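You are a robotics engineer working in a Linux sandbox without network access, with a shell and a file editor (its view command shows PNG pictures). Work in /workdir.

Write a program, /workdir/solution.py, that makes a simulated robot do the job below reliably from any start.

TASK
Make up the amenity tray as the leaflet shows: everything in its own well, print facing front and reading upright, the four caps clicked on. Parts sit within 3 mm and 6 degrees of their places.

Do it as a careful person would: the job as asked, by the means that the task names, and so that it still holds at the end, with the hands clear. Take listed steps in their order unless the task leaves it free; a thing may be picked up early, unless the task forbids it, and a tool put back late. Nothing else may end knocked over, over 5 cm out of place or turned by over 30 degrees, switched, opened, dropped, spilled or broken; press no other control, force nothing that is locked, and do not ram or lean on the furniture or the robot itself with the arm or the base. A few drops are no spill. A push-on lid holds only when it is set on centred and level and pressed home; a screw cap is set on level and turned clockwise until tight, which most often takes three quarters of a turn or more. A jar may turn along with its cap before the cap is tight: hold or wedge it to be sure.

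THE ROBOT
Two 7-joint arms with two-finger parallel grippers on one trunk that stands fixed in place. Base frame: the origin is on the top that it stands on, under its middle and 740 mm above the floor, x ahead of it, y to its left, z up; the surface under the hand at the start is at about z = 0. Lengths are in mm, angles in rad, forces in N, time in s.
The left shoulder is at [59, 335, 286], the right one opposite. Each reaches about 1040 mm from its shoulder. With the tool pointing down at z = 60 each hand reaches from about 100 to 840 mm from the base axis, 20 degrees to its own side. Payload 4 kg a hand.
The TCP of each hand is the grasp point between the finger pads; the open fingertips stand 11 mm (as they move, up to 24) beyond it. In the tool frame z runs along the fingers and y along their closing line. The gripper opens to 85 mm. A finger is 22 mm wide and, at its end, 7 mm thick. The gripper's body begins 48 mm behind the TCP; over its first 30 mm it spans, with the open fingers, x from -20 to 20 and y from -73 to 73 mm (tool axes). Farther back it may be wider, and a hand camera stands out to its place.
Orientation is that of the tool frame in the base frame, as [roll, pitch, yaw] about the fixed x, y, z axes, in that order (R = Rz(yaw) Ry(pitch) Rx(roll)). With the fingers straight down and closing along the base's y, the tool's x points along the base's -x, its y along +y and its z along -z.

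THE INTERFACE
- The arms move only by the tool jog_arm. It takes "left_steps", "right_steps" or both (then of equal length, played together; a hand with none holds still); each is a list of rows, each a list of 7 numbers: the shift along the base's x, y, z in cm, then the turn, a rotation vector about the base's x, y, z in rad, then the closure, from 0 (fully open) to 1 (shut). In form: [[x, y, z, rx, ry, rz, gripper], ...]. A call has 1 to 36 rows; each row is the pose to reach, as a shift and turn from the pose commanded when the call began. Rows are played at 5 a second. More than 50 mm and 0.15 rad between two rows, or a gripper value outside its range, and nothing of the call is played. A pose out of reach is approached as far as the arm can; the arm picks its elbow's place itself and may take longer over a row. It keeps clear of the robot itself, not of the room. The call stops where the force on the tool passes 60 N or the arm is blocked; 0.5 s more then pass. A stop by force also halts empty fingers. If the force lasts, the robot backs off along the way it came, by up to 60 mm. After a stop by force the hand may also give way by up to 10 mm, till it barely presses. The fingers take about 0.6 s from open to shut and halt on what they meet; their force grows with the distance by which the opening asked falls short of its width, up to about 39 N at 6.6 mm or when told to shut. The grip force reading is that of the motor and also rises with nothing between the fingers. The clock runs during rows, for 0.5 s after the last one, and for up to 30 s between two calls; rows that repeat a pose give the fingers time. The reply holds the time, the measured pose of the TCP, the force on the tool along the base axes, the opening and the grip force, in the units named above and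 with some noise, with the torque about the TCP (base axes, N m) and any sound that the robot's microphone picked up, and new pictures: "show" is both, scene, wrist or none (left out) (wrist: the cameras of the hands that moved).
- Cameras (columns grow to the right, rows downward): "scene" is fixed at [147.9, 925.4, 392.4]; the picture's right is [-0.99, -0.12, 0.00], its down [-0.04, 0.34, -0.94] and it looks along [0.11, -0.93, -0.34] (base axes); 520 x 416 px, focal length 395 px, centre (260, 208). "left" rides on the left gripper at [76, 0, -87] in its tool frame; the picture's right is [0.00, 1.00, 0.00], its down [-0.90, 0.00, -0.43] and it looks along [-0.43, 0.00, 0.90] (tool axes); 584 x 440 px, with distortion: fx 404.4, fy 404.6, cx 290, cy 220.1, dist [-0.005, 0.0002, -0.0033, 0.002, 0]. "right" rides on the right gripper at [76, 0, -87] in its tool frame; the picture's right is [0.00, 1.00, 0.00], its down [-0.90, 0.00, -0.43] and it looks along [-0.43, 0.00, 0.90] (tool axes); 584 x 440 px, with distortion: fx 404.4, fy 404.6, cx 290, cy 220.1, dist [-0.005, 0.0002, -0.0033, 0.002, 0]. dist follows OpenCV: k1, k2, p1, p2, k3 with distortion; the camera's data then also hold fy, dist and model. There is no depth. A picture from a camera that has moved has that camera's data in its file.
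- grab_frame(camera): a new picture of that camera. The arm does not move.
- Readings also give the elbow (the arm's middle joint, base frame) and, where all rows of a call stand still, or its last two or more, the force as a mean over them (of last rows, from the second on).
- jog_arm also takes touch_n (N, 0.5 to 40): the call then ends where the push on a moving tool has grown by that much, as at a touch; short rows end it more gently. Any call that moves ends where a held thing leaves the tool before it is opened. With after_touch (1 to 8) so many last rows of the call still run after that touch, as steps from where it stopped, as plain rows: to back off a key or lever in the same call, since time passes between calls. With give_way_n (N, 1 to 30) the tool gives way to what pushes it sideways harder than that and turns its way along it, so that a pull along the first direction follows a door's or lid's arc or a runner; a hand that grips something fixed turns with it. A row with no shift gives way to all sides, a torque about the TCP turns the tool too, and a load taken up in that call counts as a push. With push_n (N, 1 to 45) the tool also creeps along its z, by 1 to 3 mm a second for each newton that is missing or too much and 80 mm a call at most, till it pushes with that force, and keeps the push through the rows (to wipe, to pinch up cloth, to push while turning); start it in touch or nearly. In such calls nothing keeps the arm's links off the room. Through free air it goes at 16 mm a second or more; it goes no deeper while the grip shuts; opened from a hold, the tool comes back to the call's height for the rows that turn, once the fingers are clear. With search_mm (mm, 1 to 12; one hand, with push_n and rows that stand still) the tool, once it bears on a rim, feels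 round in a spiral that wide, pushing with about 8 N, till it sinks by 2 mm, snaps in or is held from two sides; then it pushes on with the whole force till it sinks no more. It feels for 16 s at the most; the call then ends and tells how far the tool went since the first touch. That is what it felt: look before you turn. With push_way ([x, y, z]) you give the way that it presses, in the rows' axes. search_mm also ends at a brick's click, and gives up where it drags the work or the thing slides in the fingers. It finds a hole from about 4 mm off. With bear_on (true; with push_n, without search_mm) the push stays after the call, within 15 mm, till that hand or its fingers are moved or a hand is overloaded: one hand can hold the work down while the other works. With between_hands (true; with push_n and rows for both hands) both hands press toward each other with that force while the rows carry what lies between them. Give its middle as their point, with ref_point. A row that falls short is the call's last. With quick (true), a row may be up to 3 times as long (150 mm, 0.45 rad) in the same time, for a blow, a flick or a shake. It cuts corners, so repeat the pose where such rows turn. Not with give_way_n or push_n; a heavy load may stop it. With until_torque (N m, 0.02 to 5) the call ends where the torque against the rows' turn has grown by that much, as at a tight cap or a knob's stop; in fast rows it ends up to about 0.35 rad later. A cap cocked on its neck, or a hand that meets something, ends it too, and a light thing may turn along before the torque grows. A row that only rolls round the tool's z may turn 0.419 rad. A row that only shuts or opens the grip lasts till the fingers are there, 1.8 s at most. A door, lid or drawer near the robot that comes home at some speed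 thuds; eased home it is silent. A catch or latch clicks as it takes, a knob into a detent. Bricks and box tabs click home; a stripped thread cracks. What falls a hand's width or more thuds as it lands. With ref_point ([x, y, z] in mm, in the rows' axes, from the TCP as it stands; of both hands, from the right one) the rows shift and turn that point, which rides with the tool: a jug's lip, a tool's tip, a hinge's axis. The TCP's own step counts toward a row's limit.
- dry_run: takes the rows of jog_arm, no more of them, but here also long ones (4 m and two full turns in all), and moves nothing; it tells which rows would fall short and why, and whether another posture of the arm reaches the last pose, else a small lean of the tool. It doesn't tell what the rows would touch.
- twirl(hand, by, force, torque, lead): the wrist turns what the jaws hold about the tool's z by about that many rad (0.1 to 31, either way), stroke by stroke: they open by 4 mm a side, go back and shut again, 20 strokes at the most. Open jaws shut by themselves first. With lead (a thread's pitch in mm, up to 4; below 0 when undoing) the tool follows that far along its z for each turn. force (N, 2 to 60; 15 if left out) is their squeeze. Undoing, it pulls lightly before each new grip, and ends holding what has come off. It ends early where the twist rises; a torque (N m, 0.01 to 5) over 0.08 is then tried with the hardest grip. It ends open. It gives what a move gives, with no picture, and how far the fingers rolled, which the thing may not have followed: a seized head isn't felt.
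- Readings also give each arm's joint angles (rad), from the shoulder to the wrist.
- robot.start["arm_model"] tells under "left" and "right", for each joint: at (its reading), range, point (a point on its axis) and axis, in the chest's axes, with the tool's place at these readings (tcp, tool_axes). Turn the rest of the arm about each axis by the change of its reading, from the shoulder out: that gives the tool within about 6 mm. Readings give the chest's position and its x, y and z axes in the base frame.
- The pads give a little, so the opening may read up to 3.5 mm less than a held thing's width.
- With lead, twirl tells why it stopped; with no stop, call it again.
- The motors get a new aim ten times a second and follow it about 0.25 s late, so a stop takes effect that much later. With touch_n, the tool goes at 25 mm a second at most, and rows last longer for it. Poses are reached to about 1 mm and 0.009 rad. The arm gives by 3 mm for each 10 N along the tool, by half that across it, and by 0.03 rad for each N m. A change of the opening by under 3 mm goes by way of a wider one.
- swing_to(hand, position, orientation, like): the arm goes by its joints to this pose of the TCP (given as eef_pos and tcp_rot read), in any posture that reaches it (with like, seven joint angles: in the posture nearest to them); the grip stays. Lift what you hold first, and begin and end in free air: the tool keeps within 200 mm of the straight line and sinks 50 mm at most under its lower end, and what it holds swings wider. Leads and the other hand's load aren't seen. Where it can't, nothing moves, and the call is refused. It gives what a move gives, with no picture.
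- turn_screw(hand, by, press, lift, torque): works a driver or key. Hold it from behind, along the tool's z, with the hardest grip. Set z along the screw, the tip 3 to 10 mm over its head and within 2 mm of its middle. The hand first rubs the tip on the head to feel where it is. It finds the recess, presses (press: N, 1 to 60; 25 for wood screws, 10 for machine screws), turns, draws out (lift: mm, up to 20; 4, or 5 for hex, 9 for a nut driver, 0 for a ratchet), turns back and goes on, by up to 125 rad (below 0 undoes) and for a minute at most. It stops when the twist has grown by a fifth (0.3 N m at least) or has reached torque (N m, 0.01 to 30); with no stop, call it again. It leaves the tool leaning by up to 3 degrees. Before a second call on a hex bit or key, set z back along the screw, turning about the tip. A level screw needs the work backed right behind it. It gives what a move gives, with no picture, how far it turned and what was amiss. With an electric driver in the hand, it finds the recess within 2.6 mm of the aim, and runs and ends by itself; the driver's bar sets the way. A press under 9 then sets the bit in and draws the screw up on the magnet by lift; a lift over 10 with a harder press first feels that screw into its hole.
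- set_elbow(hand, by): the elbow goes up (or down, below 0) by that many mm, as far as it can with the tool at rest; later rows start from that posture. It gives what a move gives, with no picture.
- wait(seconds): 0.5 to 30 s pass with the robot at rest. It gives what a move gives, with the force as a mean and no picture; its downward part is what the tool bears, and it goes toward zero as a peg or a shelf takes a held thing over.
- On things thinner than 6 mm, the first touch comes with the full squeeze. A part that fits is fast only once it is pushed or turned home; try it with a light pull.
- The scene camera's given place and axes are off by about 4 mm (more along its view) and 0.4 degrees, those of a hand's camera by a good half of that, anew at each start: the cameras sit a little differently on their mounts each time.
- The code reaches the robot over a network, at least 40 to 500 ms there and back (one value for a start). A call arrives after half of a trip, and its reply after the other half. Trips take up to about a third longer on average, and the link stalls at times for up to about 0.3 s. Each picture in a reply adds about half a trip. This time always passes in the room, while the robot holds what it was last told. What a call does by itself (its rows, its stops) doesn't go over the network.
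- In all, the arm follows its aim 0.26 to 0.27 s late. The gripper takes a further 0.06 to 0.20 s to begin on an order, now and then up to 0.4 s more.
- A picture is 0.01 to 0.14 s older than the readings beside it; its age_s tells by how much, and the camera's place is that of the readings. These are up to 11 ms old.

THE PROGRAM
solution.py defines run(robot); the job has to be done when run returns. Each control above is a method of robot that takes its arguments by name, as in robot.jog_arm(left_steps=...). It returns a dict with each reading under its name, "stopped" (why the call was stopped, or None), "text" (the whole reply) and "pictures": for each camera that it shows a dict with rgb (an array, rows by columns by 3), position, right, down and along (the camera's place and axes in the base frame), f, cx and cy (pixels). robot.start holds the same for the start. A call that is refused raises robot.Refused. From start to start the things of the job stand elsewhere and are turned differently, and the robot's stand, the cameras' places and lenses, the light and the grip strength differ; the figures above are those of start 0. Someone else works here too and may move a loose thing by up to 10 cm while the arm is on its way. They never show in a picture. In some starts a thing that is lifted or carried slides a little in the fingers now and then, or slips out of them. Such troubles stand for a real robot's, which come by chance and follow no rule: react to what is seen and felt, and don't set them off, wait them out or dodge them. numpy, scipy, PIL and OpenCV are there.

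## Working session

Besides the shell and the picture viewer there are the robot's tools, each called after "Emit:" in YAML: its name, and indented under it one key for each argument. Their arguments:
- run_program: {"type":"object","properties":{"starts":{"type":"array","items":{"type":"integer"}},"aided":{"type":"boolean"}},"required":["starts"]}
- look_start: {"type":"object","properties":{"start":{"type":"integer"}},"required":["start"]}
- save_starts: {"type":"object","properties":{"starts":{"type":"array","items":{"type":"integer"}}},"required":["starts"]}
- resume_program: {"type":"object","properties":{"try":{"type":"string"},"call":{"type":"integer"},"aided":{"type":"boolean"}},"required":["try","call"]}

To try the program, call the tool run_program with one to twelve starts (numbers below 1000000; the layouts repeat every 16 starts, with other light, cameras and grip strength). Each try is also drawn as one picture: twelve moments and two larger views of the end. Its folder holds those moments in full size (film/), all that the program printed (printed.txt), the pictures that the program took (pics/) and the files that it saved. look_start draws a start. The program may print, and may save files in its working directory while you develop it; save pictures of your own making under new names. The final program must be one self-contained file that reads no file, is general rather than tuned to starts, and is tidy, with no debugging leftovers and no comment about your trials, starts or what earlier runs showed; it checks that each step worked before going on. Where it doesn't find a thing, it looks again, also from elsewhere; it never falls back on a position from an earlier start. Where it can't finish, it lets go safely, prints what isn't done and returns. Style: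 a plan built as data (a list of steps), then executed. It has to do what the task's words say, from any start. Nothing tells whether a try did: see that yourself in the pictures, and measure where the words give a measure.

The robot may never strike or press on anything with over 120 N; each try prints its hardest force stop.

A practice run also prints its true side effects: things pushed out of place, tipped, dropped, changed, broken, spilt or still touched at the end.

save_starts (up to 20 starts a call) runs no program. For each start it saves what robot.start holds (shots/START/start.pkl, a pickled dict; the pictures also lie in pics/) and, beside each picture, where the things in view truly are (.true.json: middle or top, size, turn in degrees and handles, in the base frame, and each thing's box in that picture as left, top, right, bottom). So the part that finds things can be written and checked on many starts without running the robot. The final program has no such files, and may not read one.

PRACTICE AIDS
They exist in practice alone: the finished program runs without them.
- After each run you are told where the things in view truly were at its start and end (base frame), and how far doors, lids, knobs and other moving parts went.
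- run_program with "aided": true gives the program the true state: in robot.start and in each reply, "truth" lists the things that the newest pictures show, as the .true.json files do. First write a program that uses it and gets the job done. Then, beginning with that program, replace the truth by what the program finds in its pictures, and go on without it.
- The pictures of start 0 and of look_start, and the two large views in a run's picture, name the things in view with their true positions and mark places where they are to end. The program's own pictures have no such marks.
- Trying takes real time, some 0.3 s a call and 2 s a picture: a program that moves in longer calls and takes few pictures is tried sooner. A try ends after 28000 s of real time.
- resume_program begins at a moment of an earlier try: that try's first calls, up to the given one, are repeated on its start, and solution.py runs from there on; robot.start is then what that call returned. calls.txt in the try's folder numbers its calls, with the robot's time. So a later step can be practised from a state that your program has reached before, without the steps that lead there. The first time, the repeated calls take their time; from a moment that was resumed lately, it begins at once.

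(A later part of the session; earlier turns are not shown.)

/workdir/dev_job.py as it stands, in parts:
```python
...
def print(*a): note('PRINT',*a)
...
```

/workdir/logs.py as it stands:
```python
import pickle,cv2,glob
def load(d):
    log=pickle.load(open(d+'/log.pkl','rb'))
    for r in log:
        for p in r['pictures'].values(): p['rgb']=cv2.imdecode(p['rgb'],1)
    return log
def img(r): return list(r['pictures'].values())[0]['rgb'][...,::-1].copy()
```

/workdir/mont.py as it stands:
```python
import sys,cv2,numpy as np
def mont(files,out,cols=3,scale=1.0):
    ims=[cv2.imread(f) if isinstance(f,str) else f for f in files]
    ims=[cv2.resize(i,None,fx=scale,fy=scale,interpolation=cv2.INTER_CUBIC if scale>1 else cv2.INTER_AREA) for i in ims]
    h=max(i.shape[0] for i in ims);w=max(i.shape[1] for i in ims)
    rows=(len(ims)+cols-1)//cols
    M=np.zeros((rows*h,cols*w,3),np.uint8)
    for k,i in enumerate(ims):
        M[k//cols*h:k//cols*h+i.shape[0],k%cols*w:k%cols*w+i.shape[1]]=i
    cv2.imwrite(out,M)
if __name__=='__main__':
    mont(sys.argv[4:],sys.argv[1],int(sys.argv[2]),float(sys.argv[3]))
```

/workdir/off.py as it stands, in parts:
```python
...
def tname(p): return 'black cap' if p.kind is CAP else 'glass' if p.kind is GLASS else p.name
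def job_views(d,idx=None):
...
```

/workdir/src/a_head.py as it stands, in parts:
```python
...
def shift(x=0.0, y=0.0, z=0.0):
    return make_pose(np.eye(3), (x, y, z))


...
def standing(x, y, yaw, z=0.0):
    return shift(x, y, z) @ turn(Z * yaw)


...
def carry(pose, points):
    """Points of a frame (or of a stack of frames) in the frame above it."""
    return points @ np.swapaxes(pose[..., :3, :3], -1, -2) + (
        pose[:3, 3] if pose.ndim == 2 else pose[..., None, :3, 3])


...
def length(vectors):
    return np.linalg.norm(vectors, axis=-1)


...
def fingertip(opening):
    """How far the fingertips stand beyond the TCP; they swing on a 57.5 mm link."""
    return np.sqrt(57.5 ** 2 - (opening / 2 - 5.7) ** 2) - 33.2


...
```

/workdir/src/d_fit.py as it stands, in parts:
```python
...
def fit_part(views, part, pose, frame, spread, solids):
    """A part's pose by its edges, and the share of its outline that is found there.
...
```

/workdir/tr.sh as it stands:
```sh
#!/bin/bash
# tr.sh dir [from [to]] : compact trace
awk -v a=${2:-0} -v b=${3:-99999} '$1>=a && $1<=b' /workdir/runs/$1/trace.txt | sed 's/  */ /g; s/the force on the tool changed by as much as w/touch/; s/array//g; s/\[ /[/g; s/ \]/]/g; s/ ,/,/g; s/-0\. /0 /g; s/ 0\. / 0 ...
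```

```bash
cd /workdir && ./tr.sh 017_start32 520 600 | cut -c1-170; echo; ./tr.sh 017_start36 495 552 | cut -c1-170
```

```text
 521 138 UNWIND [-1.578, 0.951, -1.965, 1.562, 0.915, 1.895, 1.014] [-0.815, 0.178, -0.033, 1.587, 0.005, 1.379, 2.026] None
 523 139 tray [-0.1 -0.3 -0.01] 0.84
 523 139 sight1.0 [346.63 -191.03 6. 0 0 -81.34] moved [-1.12 -0.07 -0.29] mark 1.61 sup 1.00 TRUE-EST [-0.6 1. 0.] yaw 0.3 tilt 0
 523 139 print [0. 0 0.] 0.74 TRUE-EST [-0.6 1. 0.] yaw 0.3 tilt 0
 523 139 ===== cotton pads box t=1023.3
 527 140 sight3.0 [227.94 -493.69 0 0 0 -147.36] moved [-0.9 -0.55 1.12] mark 1.60 sup 0.99 TRUE-EST [0.1 -1.3 0.] yaw -1.6 tilt 0
 527 140 print [0. 0 0.] 0.63 TRUE-EST [0.1 -1.3 0.] yaw -1.6 tilt 0
 527 140 hold ('right', 20, ([233., -491., 55., -26., -8., -145.]), ([297., -192., 61., -14., -17., -80.]))
 529 141 sight3.0 [227.5 -494.54 0 0 0 -148.57] moved [0.82 0.48 -1.21] mark 1.54 sup 0.96 TRUE-EST [0.5 -0.5 0.] yaw -0.4 tilt 0
 532 142 sight1.5 moved [0.07 0.04 0.06] mark 0.00 sup 1.00 TRUE-EST [0.5 -0.4 0.] yaw -0.5 tilt 0
 536 143 load [0.2 0.13 -0.23 -0.04 -0.15 -0.02] sup 0.95 w 19.70 TRUE-EST [0.3 -1. 0.5] yaw 0.3 tilt 0
 536 143 tray [-0.29 0.1 0.] 0.94
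 539 143 move {'push_n': 6, 'touch_n': 2.5} [0.17 0.14 -0.43 0.04 -0.1 0.25] w 19.70 touch 
 542 144 check
 544 145 tray [0.54 -0.34 0.05] 0.79
 544 145 sight1.0 [297.73 -197. 6. 0 0 -80.74] moved [-1.02 0.54 0.27] mark 1.59 sup 0.99 TRUE-EST [-0.7 -1. 0.] yaw -0.3 tilt 0
 544 145 print [0. 0 0.] 0.66 TRUE-EST [-0.7 -1. 0.] yaw -0.3 tilt 0
 544 145 ===== shampoo t=1066.1
 544 145 check
 546 146 tray [0.08 0.91 -0.03] 0.88
 546 146 sight1.0 [372.94 136.89 6. 0 0 -81.04] moved [0.83 0.02 0.] mark 1.40 sup 0.98 TRUE-EST [1.1 -0.9 0.] yaw -1.0 tilt 0
 546 146 print [0. 0 0.] 0.85 TRUE-EST [1.1 -0.9 0.] yaw -1.0 tilt 0
 546 146 ===== conditioner t=1069.6
 546 146 check
 546 146 tray [0.02 -0.01 0.01] 0.88
 546 146 sight1.0 [379.74 91.16 6. 0 0 -81.03] moved [1.05 -0.38 0.] mark 1.30 sup 0.91 TRUE-EST [0.3 -1.2 0.] yaw 1.0 tilt 0
 546 146 print [0. 0 2.] 0.84 TRUE-EST [0.3 -1.2 0.] yaw -1.0 tilt 0
 546 146 ===== bath gel t=1069.6
 546 146 check
 548 147 tray [0. -0.25 0.03] 0.89
 548 147 sight1.0 [387.04 46.11 6. 0 0 -81.] moved [0.71 0.1 0.] mark 1.36 sup 0.96 TRUE-EST [0 -1.1 0.] yaw 1.0 tilt 0
 548 147 print [0. 0 1.] 0.82 TRUE-EST [0 -1.1 0.] yaw -0.0 tilt 0
 548 147 ===== body lotion t=1074.4
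 548 147 check
 548 147 tray [0 0 0.] 0.88
 548 147 sight1.0 [393.84 0.48 6. 0 0 -81.] moved [0.85 -0.31 0.] mark 1.28 sup 0.90 TRUE-EST [0.2 -1.5 0.] yaw -0.0 tilt 0
 548 147 print [0. 0 1.] 0.82 TRUE-EST [0.2 -1.5 0.] yaw -1.0 tilt 0
 548 147 ===== cap of the shampoo t=1074.4
 548 147 check
 548 147 tray [0. 0 -0.] 0.88
 548 147 sight1.0 [372.25 136.42 68. 0 0 -81.] moved [0.37 -0.39 0.] mark 1.11 sup 1.00 TRUE-EST [1.7 -0.4 -0.5] yaw -38.0 tilt 0
 548 147 ===== cap of the conditioner t=1074.4
 548 147 check
 548 147 tray [0. 0 0.] 0.88
 548 147 sight1.0 [378.68 91.02 68. 0 0 -79.] moved [-0.03 -0.75 0.] mark 1.11 sup 1.00 TRUE-EST [-4.7 45. -0.5] yaw -40.0 tilt 0
 548 147 ===== cap of the bath gel t=1074.4
 548 147 check
 548 147 tray [0. 0 0.] 0.88
 548 147 sight1.0 [386.4 46.07 68. 0 0 -80.] moved [-0.08 -0.63 0.] mark 1.11 sup 1.00 TRUE-EST [7.6 -47.1 -0.5] yaw -137.0 tilt 0
 548 147 ===== cap of the body lotion t=1074.4
 548 147 check
 548 147 tray [0 0 0.] 0.88
 548 147 sight1.0 [393.47 0.71 68. 0 0 -80.] moved [-0.29 -0.32 0.] mark 1.11 sup 1.00 TRUE-EST [0.5 -1.7 -0.5] yaw -137.0 tilt 0
 548 147 ===== welcome card t=1074.4
 548 147 check
 548 147 tray [0. 0 -0.] 0.88
 548 147 sight1.0 [410.51 -48.02 6. 0 0 -82.37] moved [-0.65 0.56 -1.38] mark 1.41 sup 0.78 TRUE-EST [-1.5 -1. 0.] yaw 1.4 tilt 0
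 548 147 print [0. 0 0.] 0.85 TRUE-EST [-1.5 -1. 0.] yaw 1.4 tilt 0
 548 147 ===== left glass t=1074.4
 548 147 check
 548 147 tray [0. 0 -0.] 0.88
 548 147 sight1.0 [405.09 -115.24 6. 0 0 -81.] moved [-0.11 0.68 0.] mark 1.00 sup 0.88 TRUE-EST [-0.1 -0.8 0.5] yaw 165.0 tilt 0
 548 147 ===== right glass t=1074.4
 548 147 check
 551 148 tray [0.25 -0.38 -0.04] 0.90
 551 148 sight1.0 [415.57 -188.36 6. 0 0 -81.04] moved [1.47 0.08 0.] mark 0.70 sup 0.62 TRUE-EST [0.4 -0.6 0.5] yaw -121.0 tilt 0
 551 148 ===== blue dental kit t=1087.1
 551 148 check
 551 148 tray [-0.01 -0.01 0.01] 0.87
 551 148 sight1.0 [314.02 56.84 6. 0 0 -80.71] moved [0.46 -0.01 0.33] mark 2.00 sup 1.00 TRUE-EST [1. -0.8 0.] yaw -0.3 tilt 0
 551 148 print [0. 0 0.] 0.82 TRUE-EST [1. -0.8 0.] yaw -0.3 tilt 0
 551 148 ===== white dental kit t=1087.1
 551 148 check
 551 148 tray [0. 0 0.] 0.87
 551 148 sight1.0 [263.56 49.27 6. 0 0 -80.95] moved [0.07 0.97 0.08] mark 2.00 sup 1.00 TRUE-EST [0.4 -0.3 0.] yaw -0.1 tilt 0
 551 148 print [0. 0 0.] 0.79 TRUE-EST [0.4 -0.3 0.] yaw -0.1 tilt 0
 551 148 ===== soap dish t=1087.1
 551 148 check
 551 148 tray [0. 0.01 -0.] 0.87
 551 148 sight1.0 [308.96 -101.28 6. 0 0 -80.82] moved [0.86 0.35 0.21] mark 0.00 sup 0.95 TRUE-EST [0. 0.3 0.1] yaw 179.8 tilt 0
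 553 149 tray [-0.34 0.34 -0.06] 0.77
 553 149 sight1.0 [309.06 -100.57 6. 0 0 -80.77] moved [0.55 0.27 0.32] mark 0.00 sup 0.94 TRUE-EST [-0.1 -0.4 0.1] yaw 179.8 tilt 0
 555 150 tray [-0.08 -0.17 0.12] 0.84
 555 150 sight1.0 [308.83 -100.29 6. 0 0 -80.83] moved [0.23 0.15 0.14] mark 0.00 sup 0.94 TRUE-EST [0.2 -0.7 0.1] yaw 179.8 tilt 0
 557 151 tray [-0.05 0.3 -0.02] 0.89
 557 151 sight1.0 [308.49 -100.25 6. 0 0 -80.85] moved [0.19 -0.46 0.14] mark 0.35 sup 0.96 TRUE-EST [0.5 -0.8 0.1] yaw 179.9 tilt 0
 557 151 PRINT soap dish: it does not sit in its place
 566 155 tumbled 3 [296. -102. 18.] sup 0.57 False TRUE-EST [13. 0.5 -11.9] yaw 99.0 tilt 0
 576 159 tumbled 3 [289. -147. 18.] sup 0.44 False TRUE-EST [19.6 45.9 -11.9] yaw 99.0 tilt 0
 583 162 tumbled 3 [295. 69. 18.] sup 0.36 False TRUE-EST [13.9 -170.3 -11.8] yaw 99.0 tilt 0
 592 166 tumbled 3 [282. 13. 18.] sup 0.36 False TRUE-EST [27.3 -114. -11.9] yaw 99.0 tilt 0

 496 127 sight1.5 moved [-0.26 -0.05 -0.12] mark 0.00 sup 0.87 TRUE-EST [1.2 -0.8 0.] yaw 0.1 tilt 0
 500 128 load [-0.35 0.07 0 0.02 0.25 0.01] sup 0.85 w 19.50 TRUE-EST [0 -0.5 0.1] yaw -0.1 tilt 0
 500 128 tray [0.14 -0.22 -0.04] 0.93
 506 128 move {'push_n': 6, 'touch_n': 2.5} [-0.25 0.05 0 0.11 -0.04 -0.21] w 19.50 touch 
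 509 129 check
 512 130 tray [-0.15 -0.42 0.1] 0.93
 512 130 sight1.0 [252.09 -98.53 6. 0 0 -90.97] moved [-0.49 0.32 -1.] mark 1.56 sup 0.97 TRUE-EST [-0.1 -1.5 0.] yaw 1.0 tilt 0
 512 130 print [0. 0 0.] 0.52 TRUE-EST [-0.1 -1.5 0.] yaw 1.0 tilt 0
 512 130 ===== shampoo t=1199.2
 512 130 check
 514 131 tray [0.09 -0.02 -0.07] 0.89
 514 131 sight1.0 [377.97 221.33 6. 0 0 -90.04] moved [-0.45 0.19 0.] mark 1.43 sup 1.00 TRUE-EST [0. -1.3 0.] yaw 0.0 tilt 0
 514 131 print [0. 0 0.] 0.82 TRUE-EST [0. -1.3 0.] yaw 0.0 tilt 0
 514 131 ===== conditioner t=1202.8
 514 131 check
 514 131 tray [0 0 -0.] 0.89
 514 131 sight1.0 [377.52 174.08 6. 0 0 -90.04] moved [0.8 -0.23 0.] mark 1.43 sup 1.00 TRUE-EST [0.5 -1.1 0.] yaw 3.0 tilt 0
 514 131 print [0. 0 3.] 0.81 TRUE-EST [0.5 -1.1 0.] yaw 0.0 tilt 0
 516 132 tray [0.23 0.15 -0.04] 0.94
 516 132 sight1.0 [377.99 173.81 6. 0 0 -90.08] moved [0.8 0.02 0.] mark 1.34 sup 0.94 TRUE-EST [0. -0.8 0.] yaw 3.1 tilt 0
 516 132 print [0. 0 4.] 0.80 TRUE-EST [0. -0.8 0.] yaw -0.9 tilt 0
 518 133 tray [-0.17 -0.2 -0.01] 0.93
 518 133 sight1.0 [377.89 174.08 6. 0 0 -90.09] moved [0.69 0.1 0.] mark 1.26 sup 0.88 TRUE-EST [0.1 -1.1 0.] yaw 3.1 tilt 0
 518 133 print [0. 0 4.] 0.80 TRUE-EST [0.1 -1.1 0.] yaw -0.9 tilt 0
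 520 134 tray [0.03 -0.22 -0.02] 0.93
 520 134 sight1.0 [377.53 173.97 6. 0 0 -90.1] moved [0.76 -0.09 0.] mark 1.40 sup 0.98 TRUE-EST [0.5 -1. 0.] yaw 3.1 tilt 0
 520 134 print [0. 0 4.] 0.83 TRUE-EST [0.5 -1. 0.] yaw -0.9 tilt 0
 520 134 PRINT conditioner: its print is not to the front
 520 134 hold ('left', 30, ([378., 174., 60., 0., 0., 79.]), ([378., 175., 60., 0., 0., 75.]))
 523 134 UNWIND [0.093, 0.272, 1.157, 1.618, -0.253, 1.417, 2.334] [-0.757, 0.173, 0.044, 1.593, -0.012, 1.375, 2.046] None
 525 135 sight3.0 [377.9 172.98 6. 0 0 -86.1] moved [1.01 0.3 0.] mark 1.43 sup 1.00 TRUE-EST [0.1 0 0.] yaw -0.9 tilt 0
 528 136 sight1.5 moved [0.49 -0.2 0.] mark 0.00 sup 0.80 TRUE-EST [0.3 0.5 0.] yaw -0.9 tilt 0
 532 137 load [-0.21 -0.23 0.48 0.01 0.13 -0.] sup 0.52 w 29.70 TRUE-EST [0.2 0.1 0.] yaw -1.0 tilt 0
 532 137 tray [-0.09 0.13 0.] 0.91
 536 137 move {'push_n': 6, 'touch_n': 2.5} [0.18 0.55 0.48 0.21 -0.16 -0.08] w 29.70 touch 
 539 138 check
 541 139 tray [0.43 0.1 -0.08] 0.89
 541 139 sight1.0 [377.84 172.89 6. 0 0 -90.02] moved [0.28 -0.1 0.] mark 1.14 sup 0.80 TRUE-EST [0.2 0.1 0.] yaw -1.0 tilt 0
 541 139 print [0. 0 0.] 0.84 TRUE-EST [0.2 0.1 0.] yaw -1.0 tilt 0
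 541 139 ===== bath gel t=1261.2
 541 139 check
 541 139 tray [-0.01 0 -0.] 0.89
 541 139 sight1.0 [377.48 126.42 6. 0 0 -90.02] moved [0.76 -0.44 0.] mark 1.05 sup 0.74 TRUE-EST [-0.5 0.6 0.] yaw 0.0 tilt 0
 541 139 print [0. 0 -1.] 0.81 TRUE-EST [-0.5 0.6 0.] yaw 1.0 tilt 0
 541 139 ===== body lotion t=1261.2
 541 139 check
 543 140 tray [-0.12 0.1 0.06] 0.87
 543 140 sight1.0 [377.81 80.86 6. 0 0 -89.97] moved [0.5 -0.16 0.] mark 1.24 sup 0.87 TRUE-EST [-0.8 0.1 0.] yaw -1.0 tilt 0
 543 140 print [0. 0 -0.5] 0.82 TRUE-EST [-0.8 0.1 0.] yaw -0.5 tilt 0
 543 140 ===== cap of the shampoo t=1267.5
 543 140 check
 543 140 tray [0.02 0.01 0.] 0.86
 543 140 sight1.0 [377.33 219.35 68. 0 0 -89.96] moved [0.44 -0.74 0.] mark 1.11 sup 1.00 TRUE-EST [0.7 0.7 -0.5] yaw -165.0 tilt 0
 543 140 ===== cap of the conditioner t=1267.5
 543 140 check
 543 140 tray [-0.01 0 0.] 0.86
 543 140 sight1.0 [377.45 172.59 68. 0 0 -89.96] moved [0.47 -0.37 0.] mark 1.11 sup 1.00 TRUE-EST [0.6 47.4 -0.5] yaw -165.0 tilt 0
 543 140 ===== cap of the bath gel t=1267.5
 543 140 check
 543 140 tray [0 0 -0.] 0.86
 543 140 sight1.0 [376.28 126.85 68. 0 0 -90.96] moved [-0.25 -1.23 0.] mark 1.11 sup 1.00 TRUE-EST [0.7 -45.8 -0.5] yaw 158.0 tilt 0
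 543 140 ===== cap of the body lotion t=1267.5
 543 140 check
 543 140 tray [0 0 -0.] 0.86
 543 140 sight1.0 [376.64 80.9 68. 0 0 -90.46] moved [-0.04 -1.18 0.] mark 1.11 sup 1.00 TRUE-EST [0.4 0.1 -0.5] yaw 157.5 tilt 0
 543 140 ===== welcome card t=1267.5
 543 140 check
 543 140 tray [0 0 0.] 0.86
 543 140 sight1.0 [385.95 30.09 6. 0 0 -90.42] moved [-0.73 -0.07 -0.46] mark 1.79 sup 0.99 TRUE-EST [0.1 0.9 0.] yaw 0.4 tilt 0
 543 140 print [0. 0 0.] 0.84 TRUE-EST [0.1 0.9 0.] yaw 0.4 tilt 0
 543 140 ===== left glass t=1267.5
 543 140 check
 543 140 tray [0.01 0 -0.] 0.86
 543 140 sight1.0 [370.66 -35.58 6. 0 0 -89.96] moved [-0.08 0.6 0.] mark 0.88 sup 0.78 TRUE-EST [-0.7 0.6 0.5] yaw -26.0 tilt 0
 543 140 ===== right glass t=1267.5
 543 140 check
 545 141 tray [0.04 -0.32 -0.04] 0.73
 545 141 sight1.0 [369.77 -107.92 6. 0 0 -90.] moved [0.18 0.1 0.] mark 0.78 sup 0.69 TRUE-EST [0.2 0.9 0.5] yaw 74.0 tilt 0
 545 141 ===== blue dental kit t=1275.5
 545 141 check
 545 141 tray [0. -0.01 -0.] 0.73
 545 141 sight1.0 [306.94 148.94 6. 0 0 -89.95] moved [0.33 -0.75 0.05] mark 2.00 sup 1.00 TRUE-EST [1.1 0.1 0.] yaw -0.0 tilt 0
 545 141 print [0. 0 0.] 0.77 TRUE-EST [1.1 0.1 0.] yaw -0.0 tilt 0
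 545 141 ===== white dental kit t=1275.5
 545 141 check
 545 141 tray [0 0 -0.] 0.73
 545 141 sight1.0 [255.99 149.4 6. 0 0 -89.94] moved [-0.13 0.31 0.07] mark 2.00 sup 1.00 TRUE-EST [1. 0.6 0.] yaw -0.1 tilt 0
 545 141 print [0. 0 0.] 0.74 TRUE-EST [1. 0.6 0.] yaw -0.1 tilt 0
 545 141 ===== soap dish t=1275.5
 545 141 check
 545 141 tray [0 0 -0.] 0.73
 545 141 sight1.0 [278.37 -5.42 6. 0 0 -89.94] moved [-0.32 0.7 0.06] mark 0.00 sup 0.93 TRUE-EST [0.6 1.4 0.1] yaw -0.1 tilt 0
 547 142 tray [-0.28 -0.07 0.] 0.67
 547 142 sight1.0 [278.58 -5.16 6. 0 0 -90.] moved [-0.29 0.97 0.01] mark 0.00 sup 0.94 TRUE-EST [0.4 1.2 0.1] yaw -0.0 tilt 0
 549 143 tray [0.32 0.04 0.05] 0.83
 549 143 sight1.0 [278.91 -4.68 6. 0 0 -90.03] moved [-1.12 1.22 -0.08] mark 0.00 sup 0.90 TRUE-EST [0.1 0.7 0.1] yaw 0.0 tilt 0
 552 144 tray [-0.34 0.47 0.02] 0.87
 552 144 sight1.0 [278.32 -4.83 6. 0 0 -90.] moved [-0.65 0.14 -0.06] mark 0.19 sup 0.93 TRUE-EST [0.7 0.8 0.1] yaw -0.0 tilt 0
 552 144 PRINT soap dish: it does not sit in its place
```

```bash
cd /workdir && ./tr.sh 017_start34 225 375 | cut -c1-170 | head -90; ls runs/017_start34 runs/017_start34/film | head -30
```

```text
 225 62 load [0.01 -0.12 -0.12 0.14 0.55 -0.] sup 1.00 w 22.70 TRUE-EST [0.1 0.4 0.] yaw 56.3 tilt 1
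 225 62 tray [0.01 0.05 -0.03] 0.96
 229 62 move {'push_n': 6, 'touch_n': 2.5} [-0.35 -0.18 0.39 0.07 -0.08 0.03] w 22.70 touch 
 230 62 move {'push_n': 10} [-1.15 0.03 -0.81 0.07 -0.08 0.03] w 22.70 snap
 231 62 move {'push_n': 1} [-0.34 -0.54 -0.61 -0.07 -0.1 -0.08] w 22.70 
 234 63 check
 234 63 tray [-0.03 -0.11 -0.02] 0.99
 234 63 sight1.0 [378.09 -69.3 68. 0 0 -89.37] moved [-0.19 -0.61 0.] mark 1.11 sup 1.00 TRUE-EST [0.9 0.3 -0.5] yaw 56.4 tilt 0
 234 63 ===== welcome card t=481.4
 236 64 sight3.0 [482.42 -177.3 3. 0 0 -99.18] moved [-1.23 -1.36 -2.52] mark 1.73 sup 0.95 TRUE-EST [0.6 1.3 0.] yaw 0.2 tilt 0
 236 64 print [0. 0 0.] 0.87 TRUE-EST [0.6 1.3 0.] yaw 0.2 tilt 0
 236 64 hold ('right', 3, ([482., -177., 67., -0., -0., -99.]), ([386., -121., 70., 0., 0., -90.]))
 238 65 sight3.0 [482.4 -177.19 3. 0 0 -99.18] moved [-0.1 -0.04 -0.] mark 1.74 sup 0.95 TRUE-EST [0.6 1.2 0.] yaw 0.2 tilt 0
 241 66 sight1.5 moved [-0.22 -0.2 0.29] mark 0.00 sup 0.92 TRUE-EST [0.8 0.9 0.] yaw -0.1 tilt 0
 246 66 move {'show': 'wrist'} [37.52 64. 133.8 0.1 0.11 -6.13] w 0.20 DEV DROP row 2 of 10 
 246 66 PRINT welcome card: DEV DROP row 2 of 10
 258 71 tumbled 3 [452. -124. 18.] sup 0.97 (([426., -126., 2., -59., 57., -78.]), np.float64(0.0)) TRUE-EST [0.1 0.6 0.3] yaw 1.3 tilt 105
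 260 72 sight3.0 [426. -126.88 2.46 -59.19 57.02 -77.63] moved [0.4 -0.01 0.04] mark 1.73 sup 0.95 TRUE-EST [0.2 0.9 0.3] yaw 1.2 tilt 105
 260 72 print [0. 180. 0.] 0.10 TRUE-EST [0.2 0.9 0.3] yaw 176.9 tilt 105
 260 72 hold None
 260 72 hold None
 260 72 PRINT welcome card: no hand can get at it
 269 76 tumbled 3 [452. -123. 18.] sup 0.97 (([426., -126., 3., 57., 59., 74.]), np.float64(0.0)) TRUE-EST [0.3 0.5 0.3] yaw -178.6 tilt 105
 271 77 sight3.0 [425.94 -126.58 2.51 -59.3 57.15 -77.79] moved [0.15 0 0.01] mark 1.73 sup 0.95 TRUE-EST [0.3 0.7 0.3] yaw 1.4 tilt 105
 271 77 print [0. 180. 0.] 0.05 TRUE-EST [0.3 0.7 0.3] yaw 176.9 tilt 105
 271 77 hold None
 271 77 hold None
 271 77 PRINT welcome card: no hand can get at it
 280 81 tumbled 3 [452. -123. 18.] sup 0.96 (([426., -127., 2., 57., 59., 74.]), np.float64(0.0)) TRUE-EST [0.2 0.6 0.2] yaw -178.6 tilt 105
 282 82 sight3.0 [426.08 -126.39 2.47 -59.11 57.1 -77.82] moved [-0.16 0 -0.01] mark 1.71 sup 0.94 TRUE-EST [0.2 0.5 0.2] yaw 1.4 tilt 105
 282 82 print [0. 180. 0.] 0.05 TRUE-EST [0.2 0.5 0.2] yaw 177.0 tilt 105
 282 82 hold None
 282 82 hold None
 282 82 PRINT welcome card: no hand can get at it
 282 82 ===== left glass t=606.6
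 282 82 hold ('right', 56, ([534., -444., 76., 0., 0., 30.]), ([370., -186., 82., 0., 0., -15.]))
 285 83 sight3.0 [532.25 -443.13 0 0 0 0.] moved [-2.12 0.64 0.] mark 1.14 sup 1.00 TRUE-EST [-0.2 1.1 0.5] yaw -173.0 tilt 0
 294 84 sight1.5 moved [0.02 0.21 0.] mark 0.00 sup 0.96 TRUE-EST [-0.3 0.9 0.5] yaw -173.0 tilt 0
 299 85 load [0.82 -0.16 -1.3 0.2 -0.09 0.] sup 0.79 w 54.10 TRUE-EST [0.7 1.1 -2.] yaw -130.0 tilt 0
 299 85 tray [0.08 -0.1 -0.02] 0.89
 304 85 move {'push_n': 6, 'touch_n': 2.5} [0.18 1. 2.2 0.09 -0.04 -0.1] w 54.10 touch 
 307 86 check
 307 86 tray [-0.15 0.11 0.03] 0.88
 307 86 sight1.0 [370.67 -185.93 6. 0 0 -89.86] moved [0.25 0.6 0.] mark 0.95 sup 0.84 TRUE-EST [0.3 0.9 0.5] yaw -130.1 tilt 0
 307 86 ===== right glass t=660.0
 307 86 hold ('right', 56, ([112., -425., 75., 31., -18., 117.]), ([370., -254., 81., -23., -24., -88.]))
 310 87 sight3.0 [109.44 -420.83 0 0 0 0.] moved [-0.2 0.88 0.] mark 0.91 sup 0.80 TRUE-EST [-0.4 0.8 0.5] yaw 178.0 tilt 0
 315 88 sight1.5 moved [-0.39 1.55 0.] mark 0.00 sup 0.84 TRUE-EST [-0.1 -0.7 0.5] yaw 178.0 tilt 0
 319 89 load [-2.1 -0.59 1.85 -0.05 1.75 0.01] sup 0.66 w 54.20 TRUE-EST [0.3 -0.3 -20.8] yaw 51.9 tilt 0
 319 89 tray [-0.3 -0.52 -0.05] 0.97
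 328 89 move {'push_n': 6, 'touch_n': 2.5} [-0.31 0.38 19.46 0.22 -0.08 0.09] w 54.20 touch 
 329 89 move {'push_n': 3, 'search_mm': 3} [-1.77 -0.89 19.9 0.82 -0.52 3.38] w 54.20 
 332 90 load [-4.12 -0.06 4.04 0 3.62 0.01] sup 0.50 w 54.20 TRUE-EST [0.9 -1.7 -23.2] yaw 51.1 tilt 1
 332 90 tray [-0.25 -0.61 0.06] 0.98
 337 90 move {'push_n': 6, 'touch_n': 2.5} [-0.21 -0.44 18.35 -0.02 -0.07 0.06] w 54.20 touch 
 338 90 move {'push_n': 3, 'search_mm': 4} [1. -1.89 19.28 -0.54 -0.37 3.19] w 54.20 
 341 91 load [-1.9 0.22 2.16 0.04 1.74 0.] sup 0.53 w 54.20 TRUE-EST [0.1 -0.1 -19.8] yaw 51.5 tilt 3
 341 91 tray [-0.12 0.25 -0.02] 1.00
 352 91 move {'push_n': 6, 'touch_n': 2.5} [-0.05 0.5 19.18 0.2 0.41 0.05] w 54.20 touch 
 353 91 move {'push_n': 3, 'search_mm': 5} [0.33 -1.81 19.32 0.7 -0.1 2.55] w 54.20 
 356 92 load [-0.84 -0.31 -1.45 -0.02 0.86 0.] sup 0.53 w 54.20 TRUE-EST [1.2 -0.6 -17.3] yaw 51.8 tilt 2
 360 92 move {'push_n': 6, 'touch_n': 2.5} [-0.13 0.15 17.55 -0.11 -0.23 0.01] w 54.20 touch 
 361 92 move {'push_n': 3, 'search_mm': 6} [-2.18 -2.46 17.6 -0.31 -0.75 2.47] w 54.20 
 362 92 PRINT right glass: it does not go in
 365 93 load [0.31 0.12 -5.39 0.01 -0.43 -0.] sup 0.45 w 54.20 TRUE-EST [1.4 0.9 -14.1] yaw 51.0 tilt 1
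 370 93 move {'push_n': 6, 'touch_n': 2.5} [422.95 -53.97 8.49 -0.37 -0.14 89.86] w 54.20 touch 
 371 93 move {'push_n': 3, 'search_mm': 3} [424.89 -53.63 8.1 -0.17 -0.13 89.67] w 54.20 
 374 94 load [-3.39 -0.45 -8.34 -0.01 2.52 0.01] sup 0.80 w 54.20 TRUE-EST [2.1 1.1 -5.6] yaw 51.7 tilt 0
runs/017_start34:
calls.txt
film
film.png
log.pkl
pics
printed.txt
solution.py
trace.txt

runs/017_start34/film:
00_0s.png
01_52s.png
02_111s.png
03_185s.png
04_287s.png
05_451s.png
06_744s.png
07_931s.png
08_1150s.png
09_1419s.png
10_1752s.png
11_2132s.png
```

```bash
cd /workdir && grep -h " pop" runs/017_*/trace.txt | head; echo; grep -h "snap" runs/017_*/trace.txt | sed 's/.*push_n.: \([0-9]*\).*/\1/' | sort | uniq -c; echo; grep -c search_mm runs/017_*/trace.txt
```

```text
     32 10

runs/017_start32/trace.txt:2
runs/017_start33/trace.txt:6
runs/017_start34/trace.txt:7
runs/017_start35/trace.txt:2
runs/017_start36/trace.txt:3
runs/017_start37/trace.txt:0
runs/017_start38/trace.txt:1
runs/017_start39/trace.txt:2
```

```bash
cd /workdir && cat > t1.py <<'E'
from off import *
vs=job_views('runs/017_start34',[70,71,72,88,89,90])
ims=[img(vs[i].r) for i in (70,71,72,88,89,90)]
cv2.imwrite('v/a.png',np.vstack([np.hstack(ims[:3]),np.hstack(ims[3:])]))
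E
OMP_NUM_THREADS=1 python t1.py
```

```text
(no output)
```

View /workdir/v/a.png

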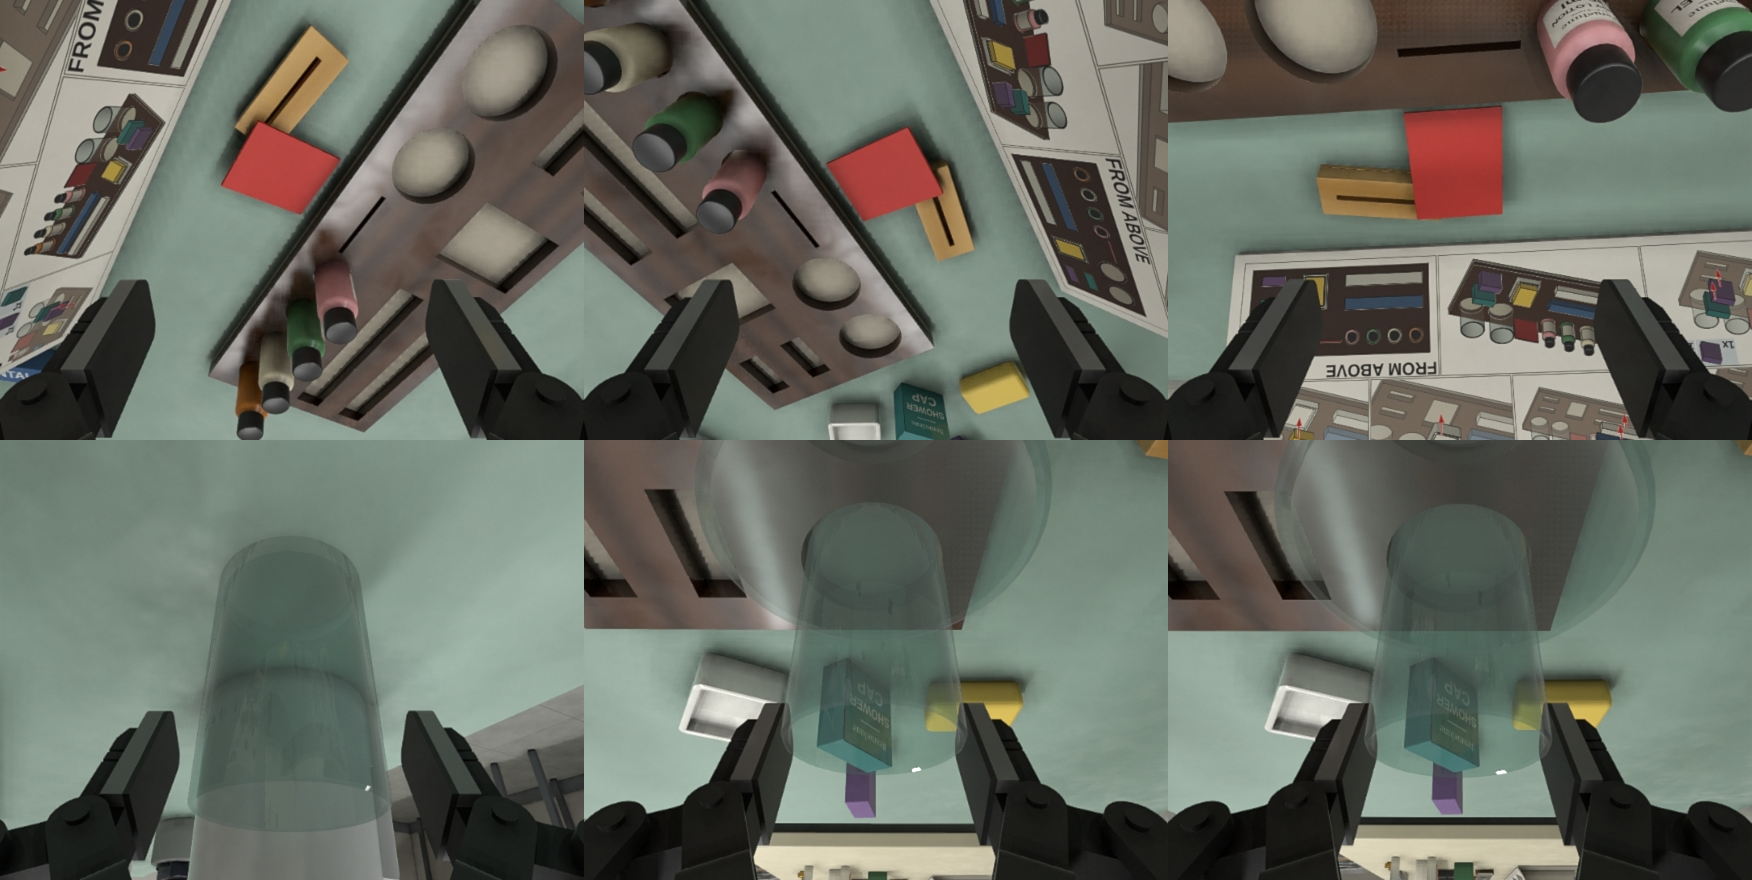

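```bash
cd /workdir && cat > t2.py <<'E'
from off import *
import sys
for d in sorted(sum((glob.glob('runs/%s_*'%a) for a in sys.argv[1:]),[])):
    try: vs=job_views(d,lambda r:r.get('in_hand'))
    except Exception as e: print(d,e); continue
    for i,v in vs.items():
        p=v.room.in_hand
        if v.opening<2 or not v.truth: continue
        ts=[t for t in v.truth if tname(p) in t['name']]
        if not ts: continue
        g=v.tool@v.held; m=carry(g,p.kind.shape.middle); t=min(ts,key=lambda t:length(np.array(t['centre'])-m))
        if length(np.array(t['centre'])-m)>35: continue
        across=v.tool[:3,1]; pinch=standing(0,0,np.arctan2(-across[0],across[1])); pinch[:3,3]=carry(v.tool,Z*(fingertip(v.opening)-p.kind.bite))
        res=[fit_part([v],p,shift(z=-s)@g,pinch,(0.6,0.4,3,0.003,0.03,0.004),[]) for s in (0,9,18)]
        err=[np.array(t['centre'])-carry(q,p.kind.shape.middle) for q,_ in res]; sup=np.array([s for _,s in res])
        if length(err[0])>3 or sup[1:].max()>sup[0]+0.03 and length(err[sup.argmax()]-err[0])>1.5:
            print(d[5:],i,p.name[:12],sup.round(2),[e.round(1).tolist() for e in (err[0],err[sup.argmax()])],t['tilt'],flush=True)
E
(OMP_NUM_THREADS=1 python t2.py 017 016 > /tmp/o1 &  OMP_NUM_THREADS=1 python t2.py 015 014 013 > /tmp/o2; wait); cat /tmp/o1 /tmp/o2 | cut -c1-140 | head -60
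```

```text
016_start17 21 welcome card [0.95 0.99 0.97] [[-1.2, 0.5, 0.5], [-1.2, 0.2, 9.6]] 0
016_start17 62 shower cap b [0.61 0.61 0.33] [[-2.8, 0.7, 3.0], [-2.8, 0.7, 3.0]] 0
016_start17 63 shower cap b [0.61 0.59 0.32] [[-3.0, 0.3, 3.5], [-3.0, 0.3, 3.5]] 0
016_start17 64 shower cap b [0.59 0.59 0.3 ] [[-3.2, 0.0, 3.2], [-3.2, 0.0, 3.2]] 0
016_start17 65 shower cap b [0.58 0.57 0.29] [[-3.4, 0.2, 2.7], [-3.4, 0.2, 2.7]] 0
016_start17 66 shower cap b [0.57 0.54 0.28] [[-2.8, 0.8, 3.1], [-2.8, 0.8, 3.1]] 0
016_start17 67 shower cap b [0.55 0.55 0.26] [[-3.3, 0.2, 2.9], [-3.3, 0.2, 2.9]] 0
016_start17 68 shower cap b [0.51 0.52 0.25] [[-3.5, 0.1, 2.8], [-3.8, 0.2, 3.3]] 0
016_start17 69 shower cap b [0.79 0.75 0.4 ] [[-4.2, 0.5, 2.9], [-4.2, 0.5, 2.9]] 0
016_start17 70 shower cap b [0.55 0.54 0.28] [[-2.8, 0.6, 2.9], [-2.8, 0.6, 2.9]] 1
016_start17 71 shower cap b [0.62 0.37 0.31] [[-4.0, 1.0, 3.4], [-4.0, 1.0, 3.4]] 3
016_start17 72 shower cap b [0.6  0.61 0.32] [[-3.5, -0.1, 3.8], [-3.8, -0.0, 4.3]] 0
016_start17 73 shower cap b [0.56 0.56 0.27] [[-3.1, 0.6, 3.5], [-3.1, 0.6, 3.5]] 0
016_start17 74 shower cap b [0.72 0.81 0.32] [[-4.5, 0.8, 3.8], [-4.8, 0.7, 4.3]] 5
016_start17 75 shower cap b [0.52 0.53 0.24] [[-2.6, 0.7, 2.9], [-3.1, 0.9, 3.5]] 0
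016_start17 83 white dental [1.   0.98 0.33] [[1.9, -0.0, 2.7], [1.9, -0.0, 2.7]] 0
016_start18 51 cotton pads  [0.72 0.57 0.32] [[0.5, 1.3, 4.0], [0.5, 1.3, 4.0]] 8
016_start18 89 white dental [0.94 0.98 0.59] [[-0.5, -0.4, 1.2], [-0.5, -0.6, 3.8]] 0
016_start18 91 white dental [0.94 0.98 0.64] [[-1.2, -1.4, 1.1], [-1.2, -1.6, 3.6]] 0
016_start18 92 white dental [0.93 0.98 0.63] [[-0.4, -0.4, 1.6], [-0.4, -0.6, 4.2]] 0
016_start18 95 white dental [0.94 0.98 0.58] [[-0.9, -1.1, 2.0], [-0.9, -1.3, 4.4]] 0
016_start21 31 welcome card [0.84 0.7  0.62] [[-0.5, -1.7, 2.9], [-0.5, -1.7, 2.9]] 16
016_start25 76 shower cap b [0.56 0.6  0.62] [[-0.4, 0.8, 0.9], [0.8, 0.5, 12.9]] 4
016_start25 78 shower cap b [0.48 0.49 0.52] [[-1.1, 0.9, -0.5], [-0.4, 0.6, 13.1]] 1
016_start25 92 white dental [0.72 0.78 0.4 ] [[0.1, 0.2, 2.2], [-0.1, -0.1, 6.4]] 4
016_start29 68 shower cap b [0.51 0.34 0.56] [[-2.0, 0.1, 0.4], [-2.7, 0.1, 24.5]] 0
016_start29 69 shower cap b [0.59 0.61 0.69] [[-1.6, -0.2, 0.9], [-1.4, -0.3, 25.0]] 0
016_start29 72 shower cap b [0.58 0.37 0.63] [[-2.0, -0.2, 0.9], [-2.9, -0.2, 24.9]] 0
016_start29 76 shower cap b [0.56 0.64 0.7 ] [[-2.6, -0.1, 1.0], [-2.9, 0.1, 25.4]] 1
016_start29 77 shower cap b [0.65 0.64 0.74] [[-2.3, 0.5, 1.2], [-2.3, 0.5, 25.8]] 1
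016_start29 80 shower cap b [0.6  0.64 0.67] [[-2.2, 0.3, 1.0], [-2.9, 0.3, 24.9]] 0
016_start29 92 white dental [0.89 0.95 0.48] [[-0.7, 0.6, 0.6], [-0.7, 0.9, 4.2]] 0
016_start29 94 white dental [0.85 0.96 0.37] [[-1.5, 0.8, 0.2], [-1.5, 0.9, 4.7]] 0
016_start29 96 white dental [0.92 0.95 0.42] [[-1.6, 0.2, 1.0], [-1.6, 0.6, 3.9]] 0
016_start29 97 white dental [0.91 1.   0.41] [[-0.8, 0.5, 1.4], [-0.9, 0.9, 4.1]] 0
016_start29 99 white dental [0.89 0.93 0.46] [[-1.4, 0.3, 0.9], [-1.5, 0.6, 4.1]] 0
016_start29 102 white dental [0.89 0.92 0.66] [[-1.2, 0.5, 1.2], [-1.2, 0.8, 4.5]] 0
016_start29 108 white dental [0.95 1.   0.51] [[-1.6, 0.5, 1.2], [-1.6, 0.7, 4.6]] 0
017_start32 110 blue dental  [0.8  0.96 0.77] [[0.5, -0.8, 0.7], [0.4, -0.2, 5.7]] 0
017_start33 110 soap dish [0.49 0.55 0.38] [[2.0, -0.3, -0.7], [1.2, -0.4, 1.0]] 0
017_start33 121 yellow soap [0.69 0.7  0.44] [[-0.8, -0.0, 3.3], [-0.2, 0.3, 5.5]] 90
017_start34 89 right glass [0.66 0.7  0.64] [[0.3, -0.3, -20.8], [0.3, 0.0, -5.1]] 0
017_start34 90 right glass [0.5  0.57 0.65] [[0.9, -1.7, -23.2], [1.0, -1.1, -0.8]] 1
017_start34 91 right glass [0.53 0.56 0.55] [[0.1, -0.1, -19.8], [0.1, -1.3, -10.6]] 3
017_start34 92 right glass [0.53 0.78 0.64] [[1.2, -0.6, -17.3], [1.4, -2.6, -7.3]] 2
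017_start34 93 right glass [0.45 0.71 0.78] [[1.4, 0.9, -14.1], [-0.0, 1.3, -0.8]] 1
017_start34 94 right glass [0.8  0.54 0.76] [[2.1, 1.1, -5.6], [2.1, 1.1, -5.6]] 0
017_start35 125 blue dental  [0.94 0.97 0.51] [[0.5, -0.1, 1.7], [0.2, 0.2, 6.7]] 1
017_start37 89 blue dental  [0.93 0.98 0.76] [[0.7, 0.8, 1.6], [0.7, 0.5, 6.6]] 0
017_start38 56 bath gel [0.62 0.61 0.69] [[-0.2, -0.4, -0.3], [-0.2, -0.6, 13.6]] 0
017_start38 115 cap of the s [0.95 0.95 0.96] [[-0.2, 0.7, 3.9], [-0.2, -1.3, 9.3]] 90
017_start38 166 white dental [0.94 1.   0.7 ] [[0.2, -0.3, 2.3], [0.2, -0.5, 5.2]] 1
017_start38 185 soap dish [0.45 0.69 0.21] [[-0.5, -0.0, -1.8], [-0.9, 0.2, 2.4]] 90
017_start38 230 shower cap b [0.49 0.63 0.42] [[-0.7, 0.3, 0.3], [0.9, 0.7, 0.5]] 0
017_start38 236 cotton pads  [0.59 0.71 0.71] [[-1.1, 0.4, -0.6], [-0.2, 0.4, 12.1]] 1
017_start39 53 body lotion [0.87 0.91 0.6 ] [[-1.0, 0.5, -0.9], [-1.0, -0.1, 0.7]] 0
runs/013_start2 [Errno 2] No such file or directory: 'runs/013_start2/log.pkl'
runs/014_start2 [Errno 2] No such file or directory: 'runs/014_start2/log.pkl'
runs/015_start2 [Errno 2] No such file or directory: 'runs/015_start2/log.pkl'
```

```bash
cd /workdir && sed -n '326,331p' runs/017_start34/calls.txt | cut -c1-400; echo; for d in runs/017_*; do ./tr.sh $(basename $d) | grep -B1 search_mm | grep -v "^--" | cut -c1-130; done | head -60
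```

```text
326 697.8 s jog_arm
327 698.9 s jog_arm
328 700.0 s jog_arm
329 717.4 s jog_arm
330 718.4 s jog_arm
331 718.6 s dry_run

 302 87 move {'push_n': 6, 'touch_n': 2.5} [0.26 1.05 9.28 0 -0.17 0.02] w 22.90 touch 
 303 87 move {'push_n': 3, 'search_mm': 3} [0.98 1.14 1.68 0 -0.17 0.02] w 22.90 it sank and bears again, or is held from two 
 426 115 move {'push_n': 6, 'touch_n': 2.5} [0.5 -0.06 9.13 -0.07 -0.11 0.07] w 23.60 touch 
 427 115 move {'push_n': 3, 'search_mm': 3} [-3.13 1.06 -0.82 -0.24 1.6 -0.01] w 23.60 it sank and bears again, or is held from tw
 123 36 move {'push_n': 6, 'touch_n': 2.5} [-0.67 0.3 4.88 0.06 0.37 0.15] w 29.80 touch 
 124 36 move {'push_n': 3, 'search_mm': 3} [-1.6 -1.29 -1.21 0.1 -1.23 2.34] w 29.80 
 171 49 move {'push_n': 6, 'touch_n': 2.5} [0.23 1.29 6.02 -0.38 0.07 0.07] w 22.70 touch 
 172 49 move {'push_n': 3, 'search_mm': 3} [-1.22 0.87 -1.18 -0.14 -0.01 1.12] w 22.70 
 210 57 move {'push_n': 6, 'touch_n': 2.5} [-0.08 0.22 6.29 0.18 0.13 -0.06] w 22.70 touch 
 211 57 move {'push_n': 3, 'search_mm': 3} [-0.24 0.71 -0.31 0.18 0.13 -0.06] w 22.70 it sank and bears again, or is held from two
 273 74 move {'push_n': 6, 'touch_n': 2.5} [65.34 99.32 8.62 0.4 0.01 -172.09] w 3.00 touch 
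 274 74 move {'push_n': 3, 'search_mm': 3} [64.56 97.59 -2.58 0.5 -0.27 -173.58] w 3.00 it sank and bears again, or is held from t
 294 80 move {'push_n': 6, 'touch_n': 2.5} [-0.73 0.49 12.05 -0.06 0.34 0.06] w 3.00 touch 
 295 80 move {'push_n': 3, 'search_mm': 3} [1.13 -0.8 0.25 -1.16 0.57 0.06] w 3.00 it sank and bears again, or is held from two 
 440 110 move {'push_n': 6, 'touch_n': 2.5} [-0.51 0.89 12.93 0 -0.09 0.04] w 56.10 touch 
 441 110 move {'push_n': 3, 'search_mm': 3} [0.64 -1.92 1.27 -0.4 -0.09 0.05] w 56.10 it sank and bears again, or is held from two
 328 89 move {'push_n': 6, 'touch_n': 2.5} [-0.31 0.38 19.46 0.22 -0.08 0.09] w 54.20 touch 
 329 89 move {'push_n': 3, 'search_mm': 3} [-1.77 -0.89 19.9 0.82 -0.52 3.38] w 54.20 
 337 90 move {'push_n': 6, 'touch_n': 2.5} [-0.21 -0.44 18.35 -0.02 -0.07 0.06] w 54.20 touch 
 338 90 move {'push_n': 3, 'search_mm': 4} [1. -1.89 19.28 -0.54 -0.37 3.19] w 54.20 
 352 91 move {'push_n': 6, 'touch_n': 2.5} [-0.05 0.5 19.18 0.2 0.41 0.05] w 54.20 touch 
 353 91 move {'push_n': 3, 'search_mm': 5} [0.33 -1.81 19.32 0.7 -0.1 2.55] w 54.20 
 360 92 move {'push_n': 6, 'touch_n': 2.5} [-0.13 0.15 17.55 -0.11 -0.23 0.01] w 54.20 touch 
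 361 92 move {'push_n': 3, 'search_mm': 6} [-2.18 -2.46 17.6 -0.31 -0.75 2.47] w 54.20 
 370 93 move {'push_n': 6, 'touch_n': 2.5} [422.95 -53.97 8.49 -0.37 -0.14 89.86] w 54.20 touch 
 371 93 move {'push_n': 3, 'search_mm': 3} [424.89 -53.63 8.1 -0.17 -0.13 89.67] w 54.20 
 378 94 move {'push_n': 6, 'touch_n': 2.5} [423.06 -54.17 0.71 -0.08 -0.22 89.67] w 54.20 touch 
 379 94 move {'push_n': 3, 'search_mm': 4} [422.64 -54.94 -0.59 -0.08 -0.23 91.05] w 54.20 
 462 111 move {'push_n': 6, 'touch_n': 2.5} [0.08 0.07 3.99 -0.08 0.09 -0.19] w 23.60 touch 
 463 111 move {'push_n': 3, 'search_mm': 3} [2.28 -0.38 -1.99 -0.31 -1.4 -0.19] w 23.60 it sank and bears again, or is held from t
 418 111 move {'push_n': 6, 'touch_n': 2.5} [0.2 0.28 12.46 0.05 -0.08 0.01] w 2.80 touch 
 419 111 move {'push_n': 3, 'search_mm': 3} [3.18 -0.08 0.36 -0.83 -0.36 -0.39] w 2.80 it sank and bears again, or is held from tw
 588 150 move {'push_n': 6, 'touch_n': 2.5} [0.63 -0.64 12.24 -0.07 -0.11 -0.12] w 19.60 touch 
 589 150 move {'push_n': 3, 'search_mm': 3} [0.45 0.24 1.65 -1.27 -0.57 0.1] w 19.60 it sank and bears again, or is held from two 
 190 56 move {'push_n': 6, 'touch_n': 2.5} [0.07 0.43 9.93 0.09 -0.03 0.12] w 22.60 touch 
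 191 56 move {'push_n': 3, 'search_mm': 3} [-1.33 0.81 2.23 0.09 -0.03 0.12] w 22.60 it sank and bears again, or is held from two 
 209 60 move {'push_n': 6, 'touch_n': 2.5} [0.12 0.77 7.37 -0.15 -0.07 -0.01] w 23.00 touch 
 210 60 move {'push_n': 3, 'search_mm': 3} [1.35 0.31 0.37 -0.04 -0.13 -1.21] w 23.00 
 436 113 move {'push_n': 6, 'touch_n': 2.5} [-0.07 0.67 10.74 -0.05 -0.18 0.06] w 55.90 touch 
 437 113 move {'push_n': 3, 'search_mm': 3} [-0.57 0.53 0.32 0.52 0.32 -0.06] w 55.90 it sank and bears again, or is held from two
 875 230 move {'push_n': 6, 'touch_n': 2.5} [-0.14 0.9 10.33 0.08 0.04 -0.06] w 51.30 touch 
 876 230 move {'push_n': 3, 'search_mm': 3} [-2.56 1.04 -0.2 0.65 -0.47 0.06] w 51.30 the arm fell short 
 341 95 move {'push_n': 6, 'touch_n': 2.5} [0.47 0.28 4.33 -0.13 -0.2 0.05] w 22.60 touch 
 342 95 move {'push_n': 3, 'search_mm': 3} [-1.82 -1.18 -2.92 -0.24 0.06 1.06] w 22.60 
 579 146 move {'push_n': 6, 'touch_n': 2.5} [-0.07 0.45 10.75 -0.07 0.06 0.] w 51.00 touch 
 580 146 move {'push_n': 3, 'search_mm': 3} [-0.03 -0.04 -0.45 -0.07 0.22 -0.49] w 51.00 it sank and bears again, or is held from 
```

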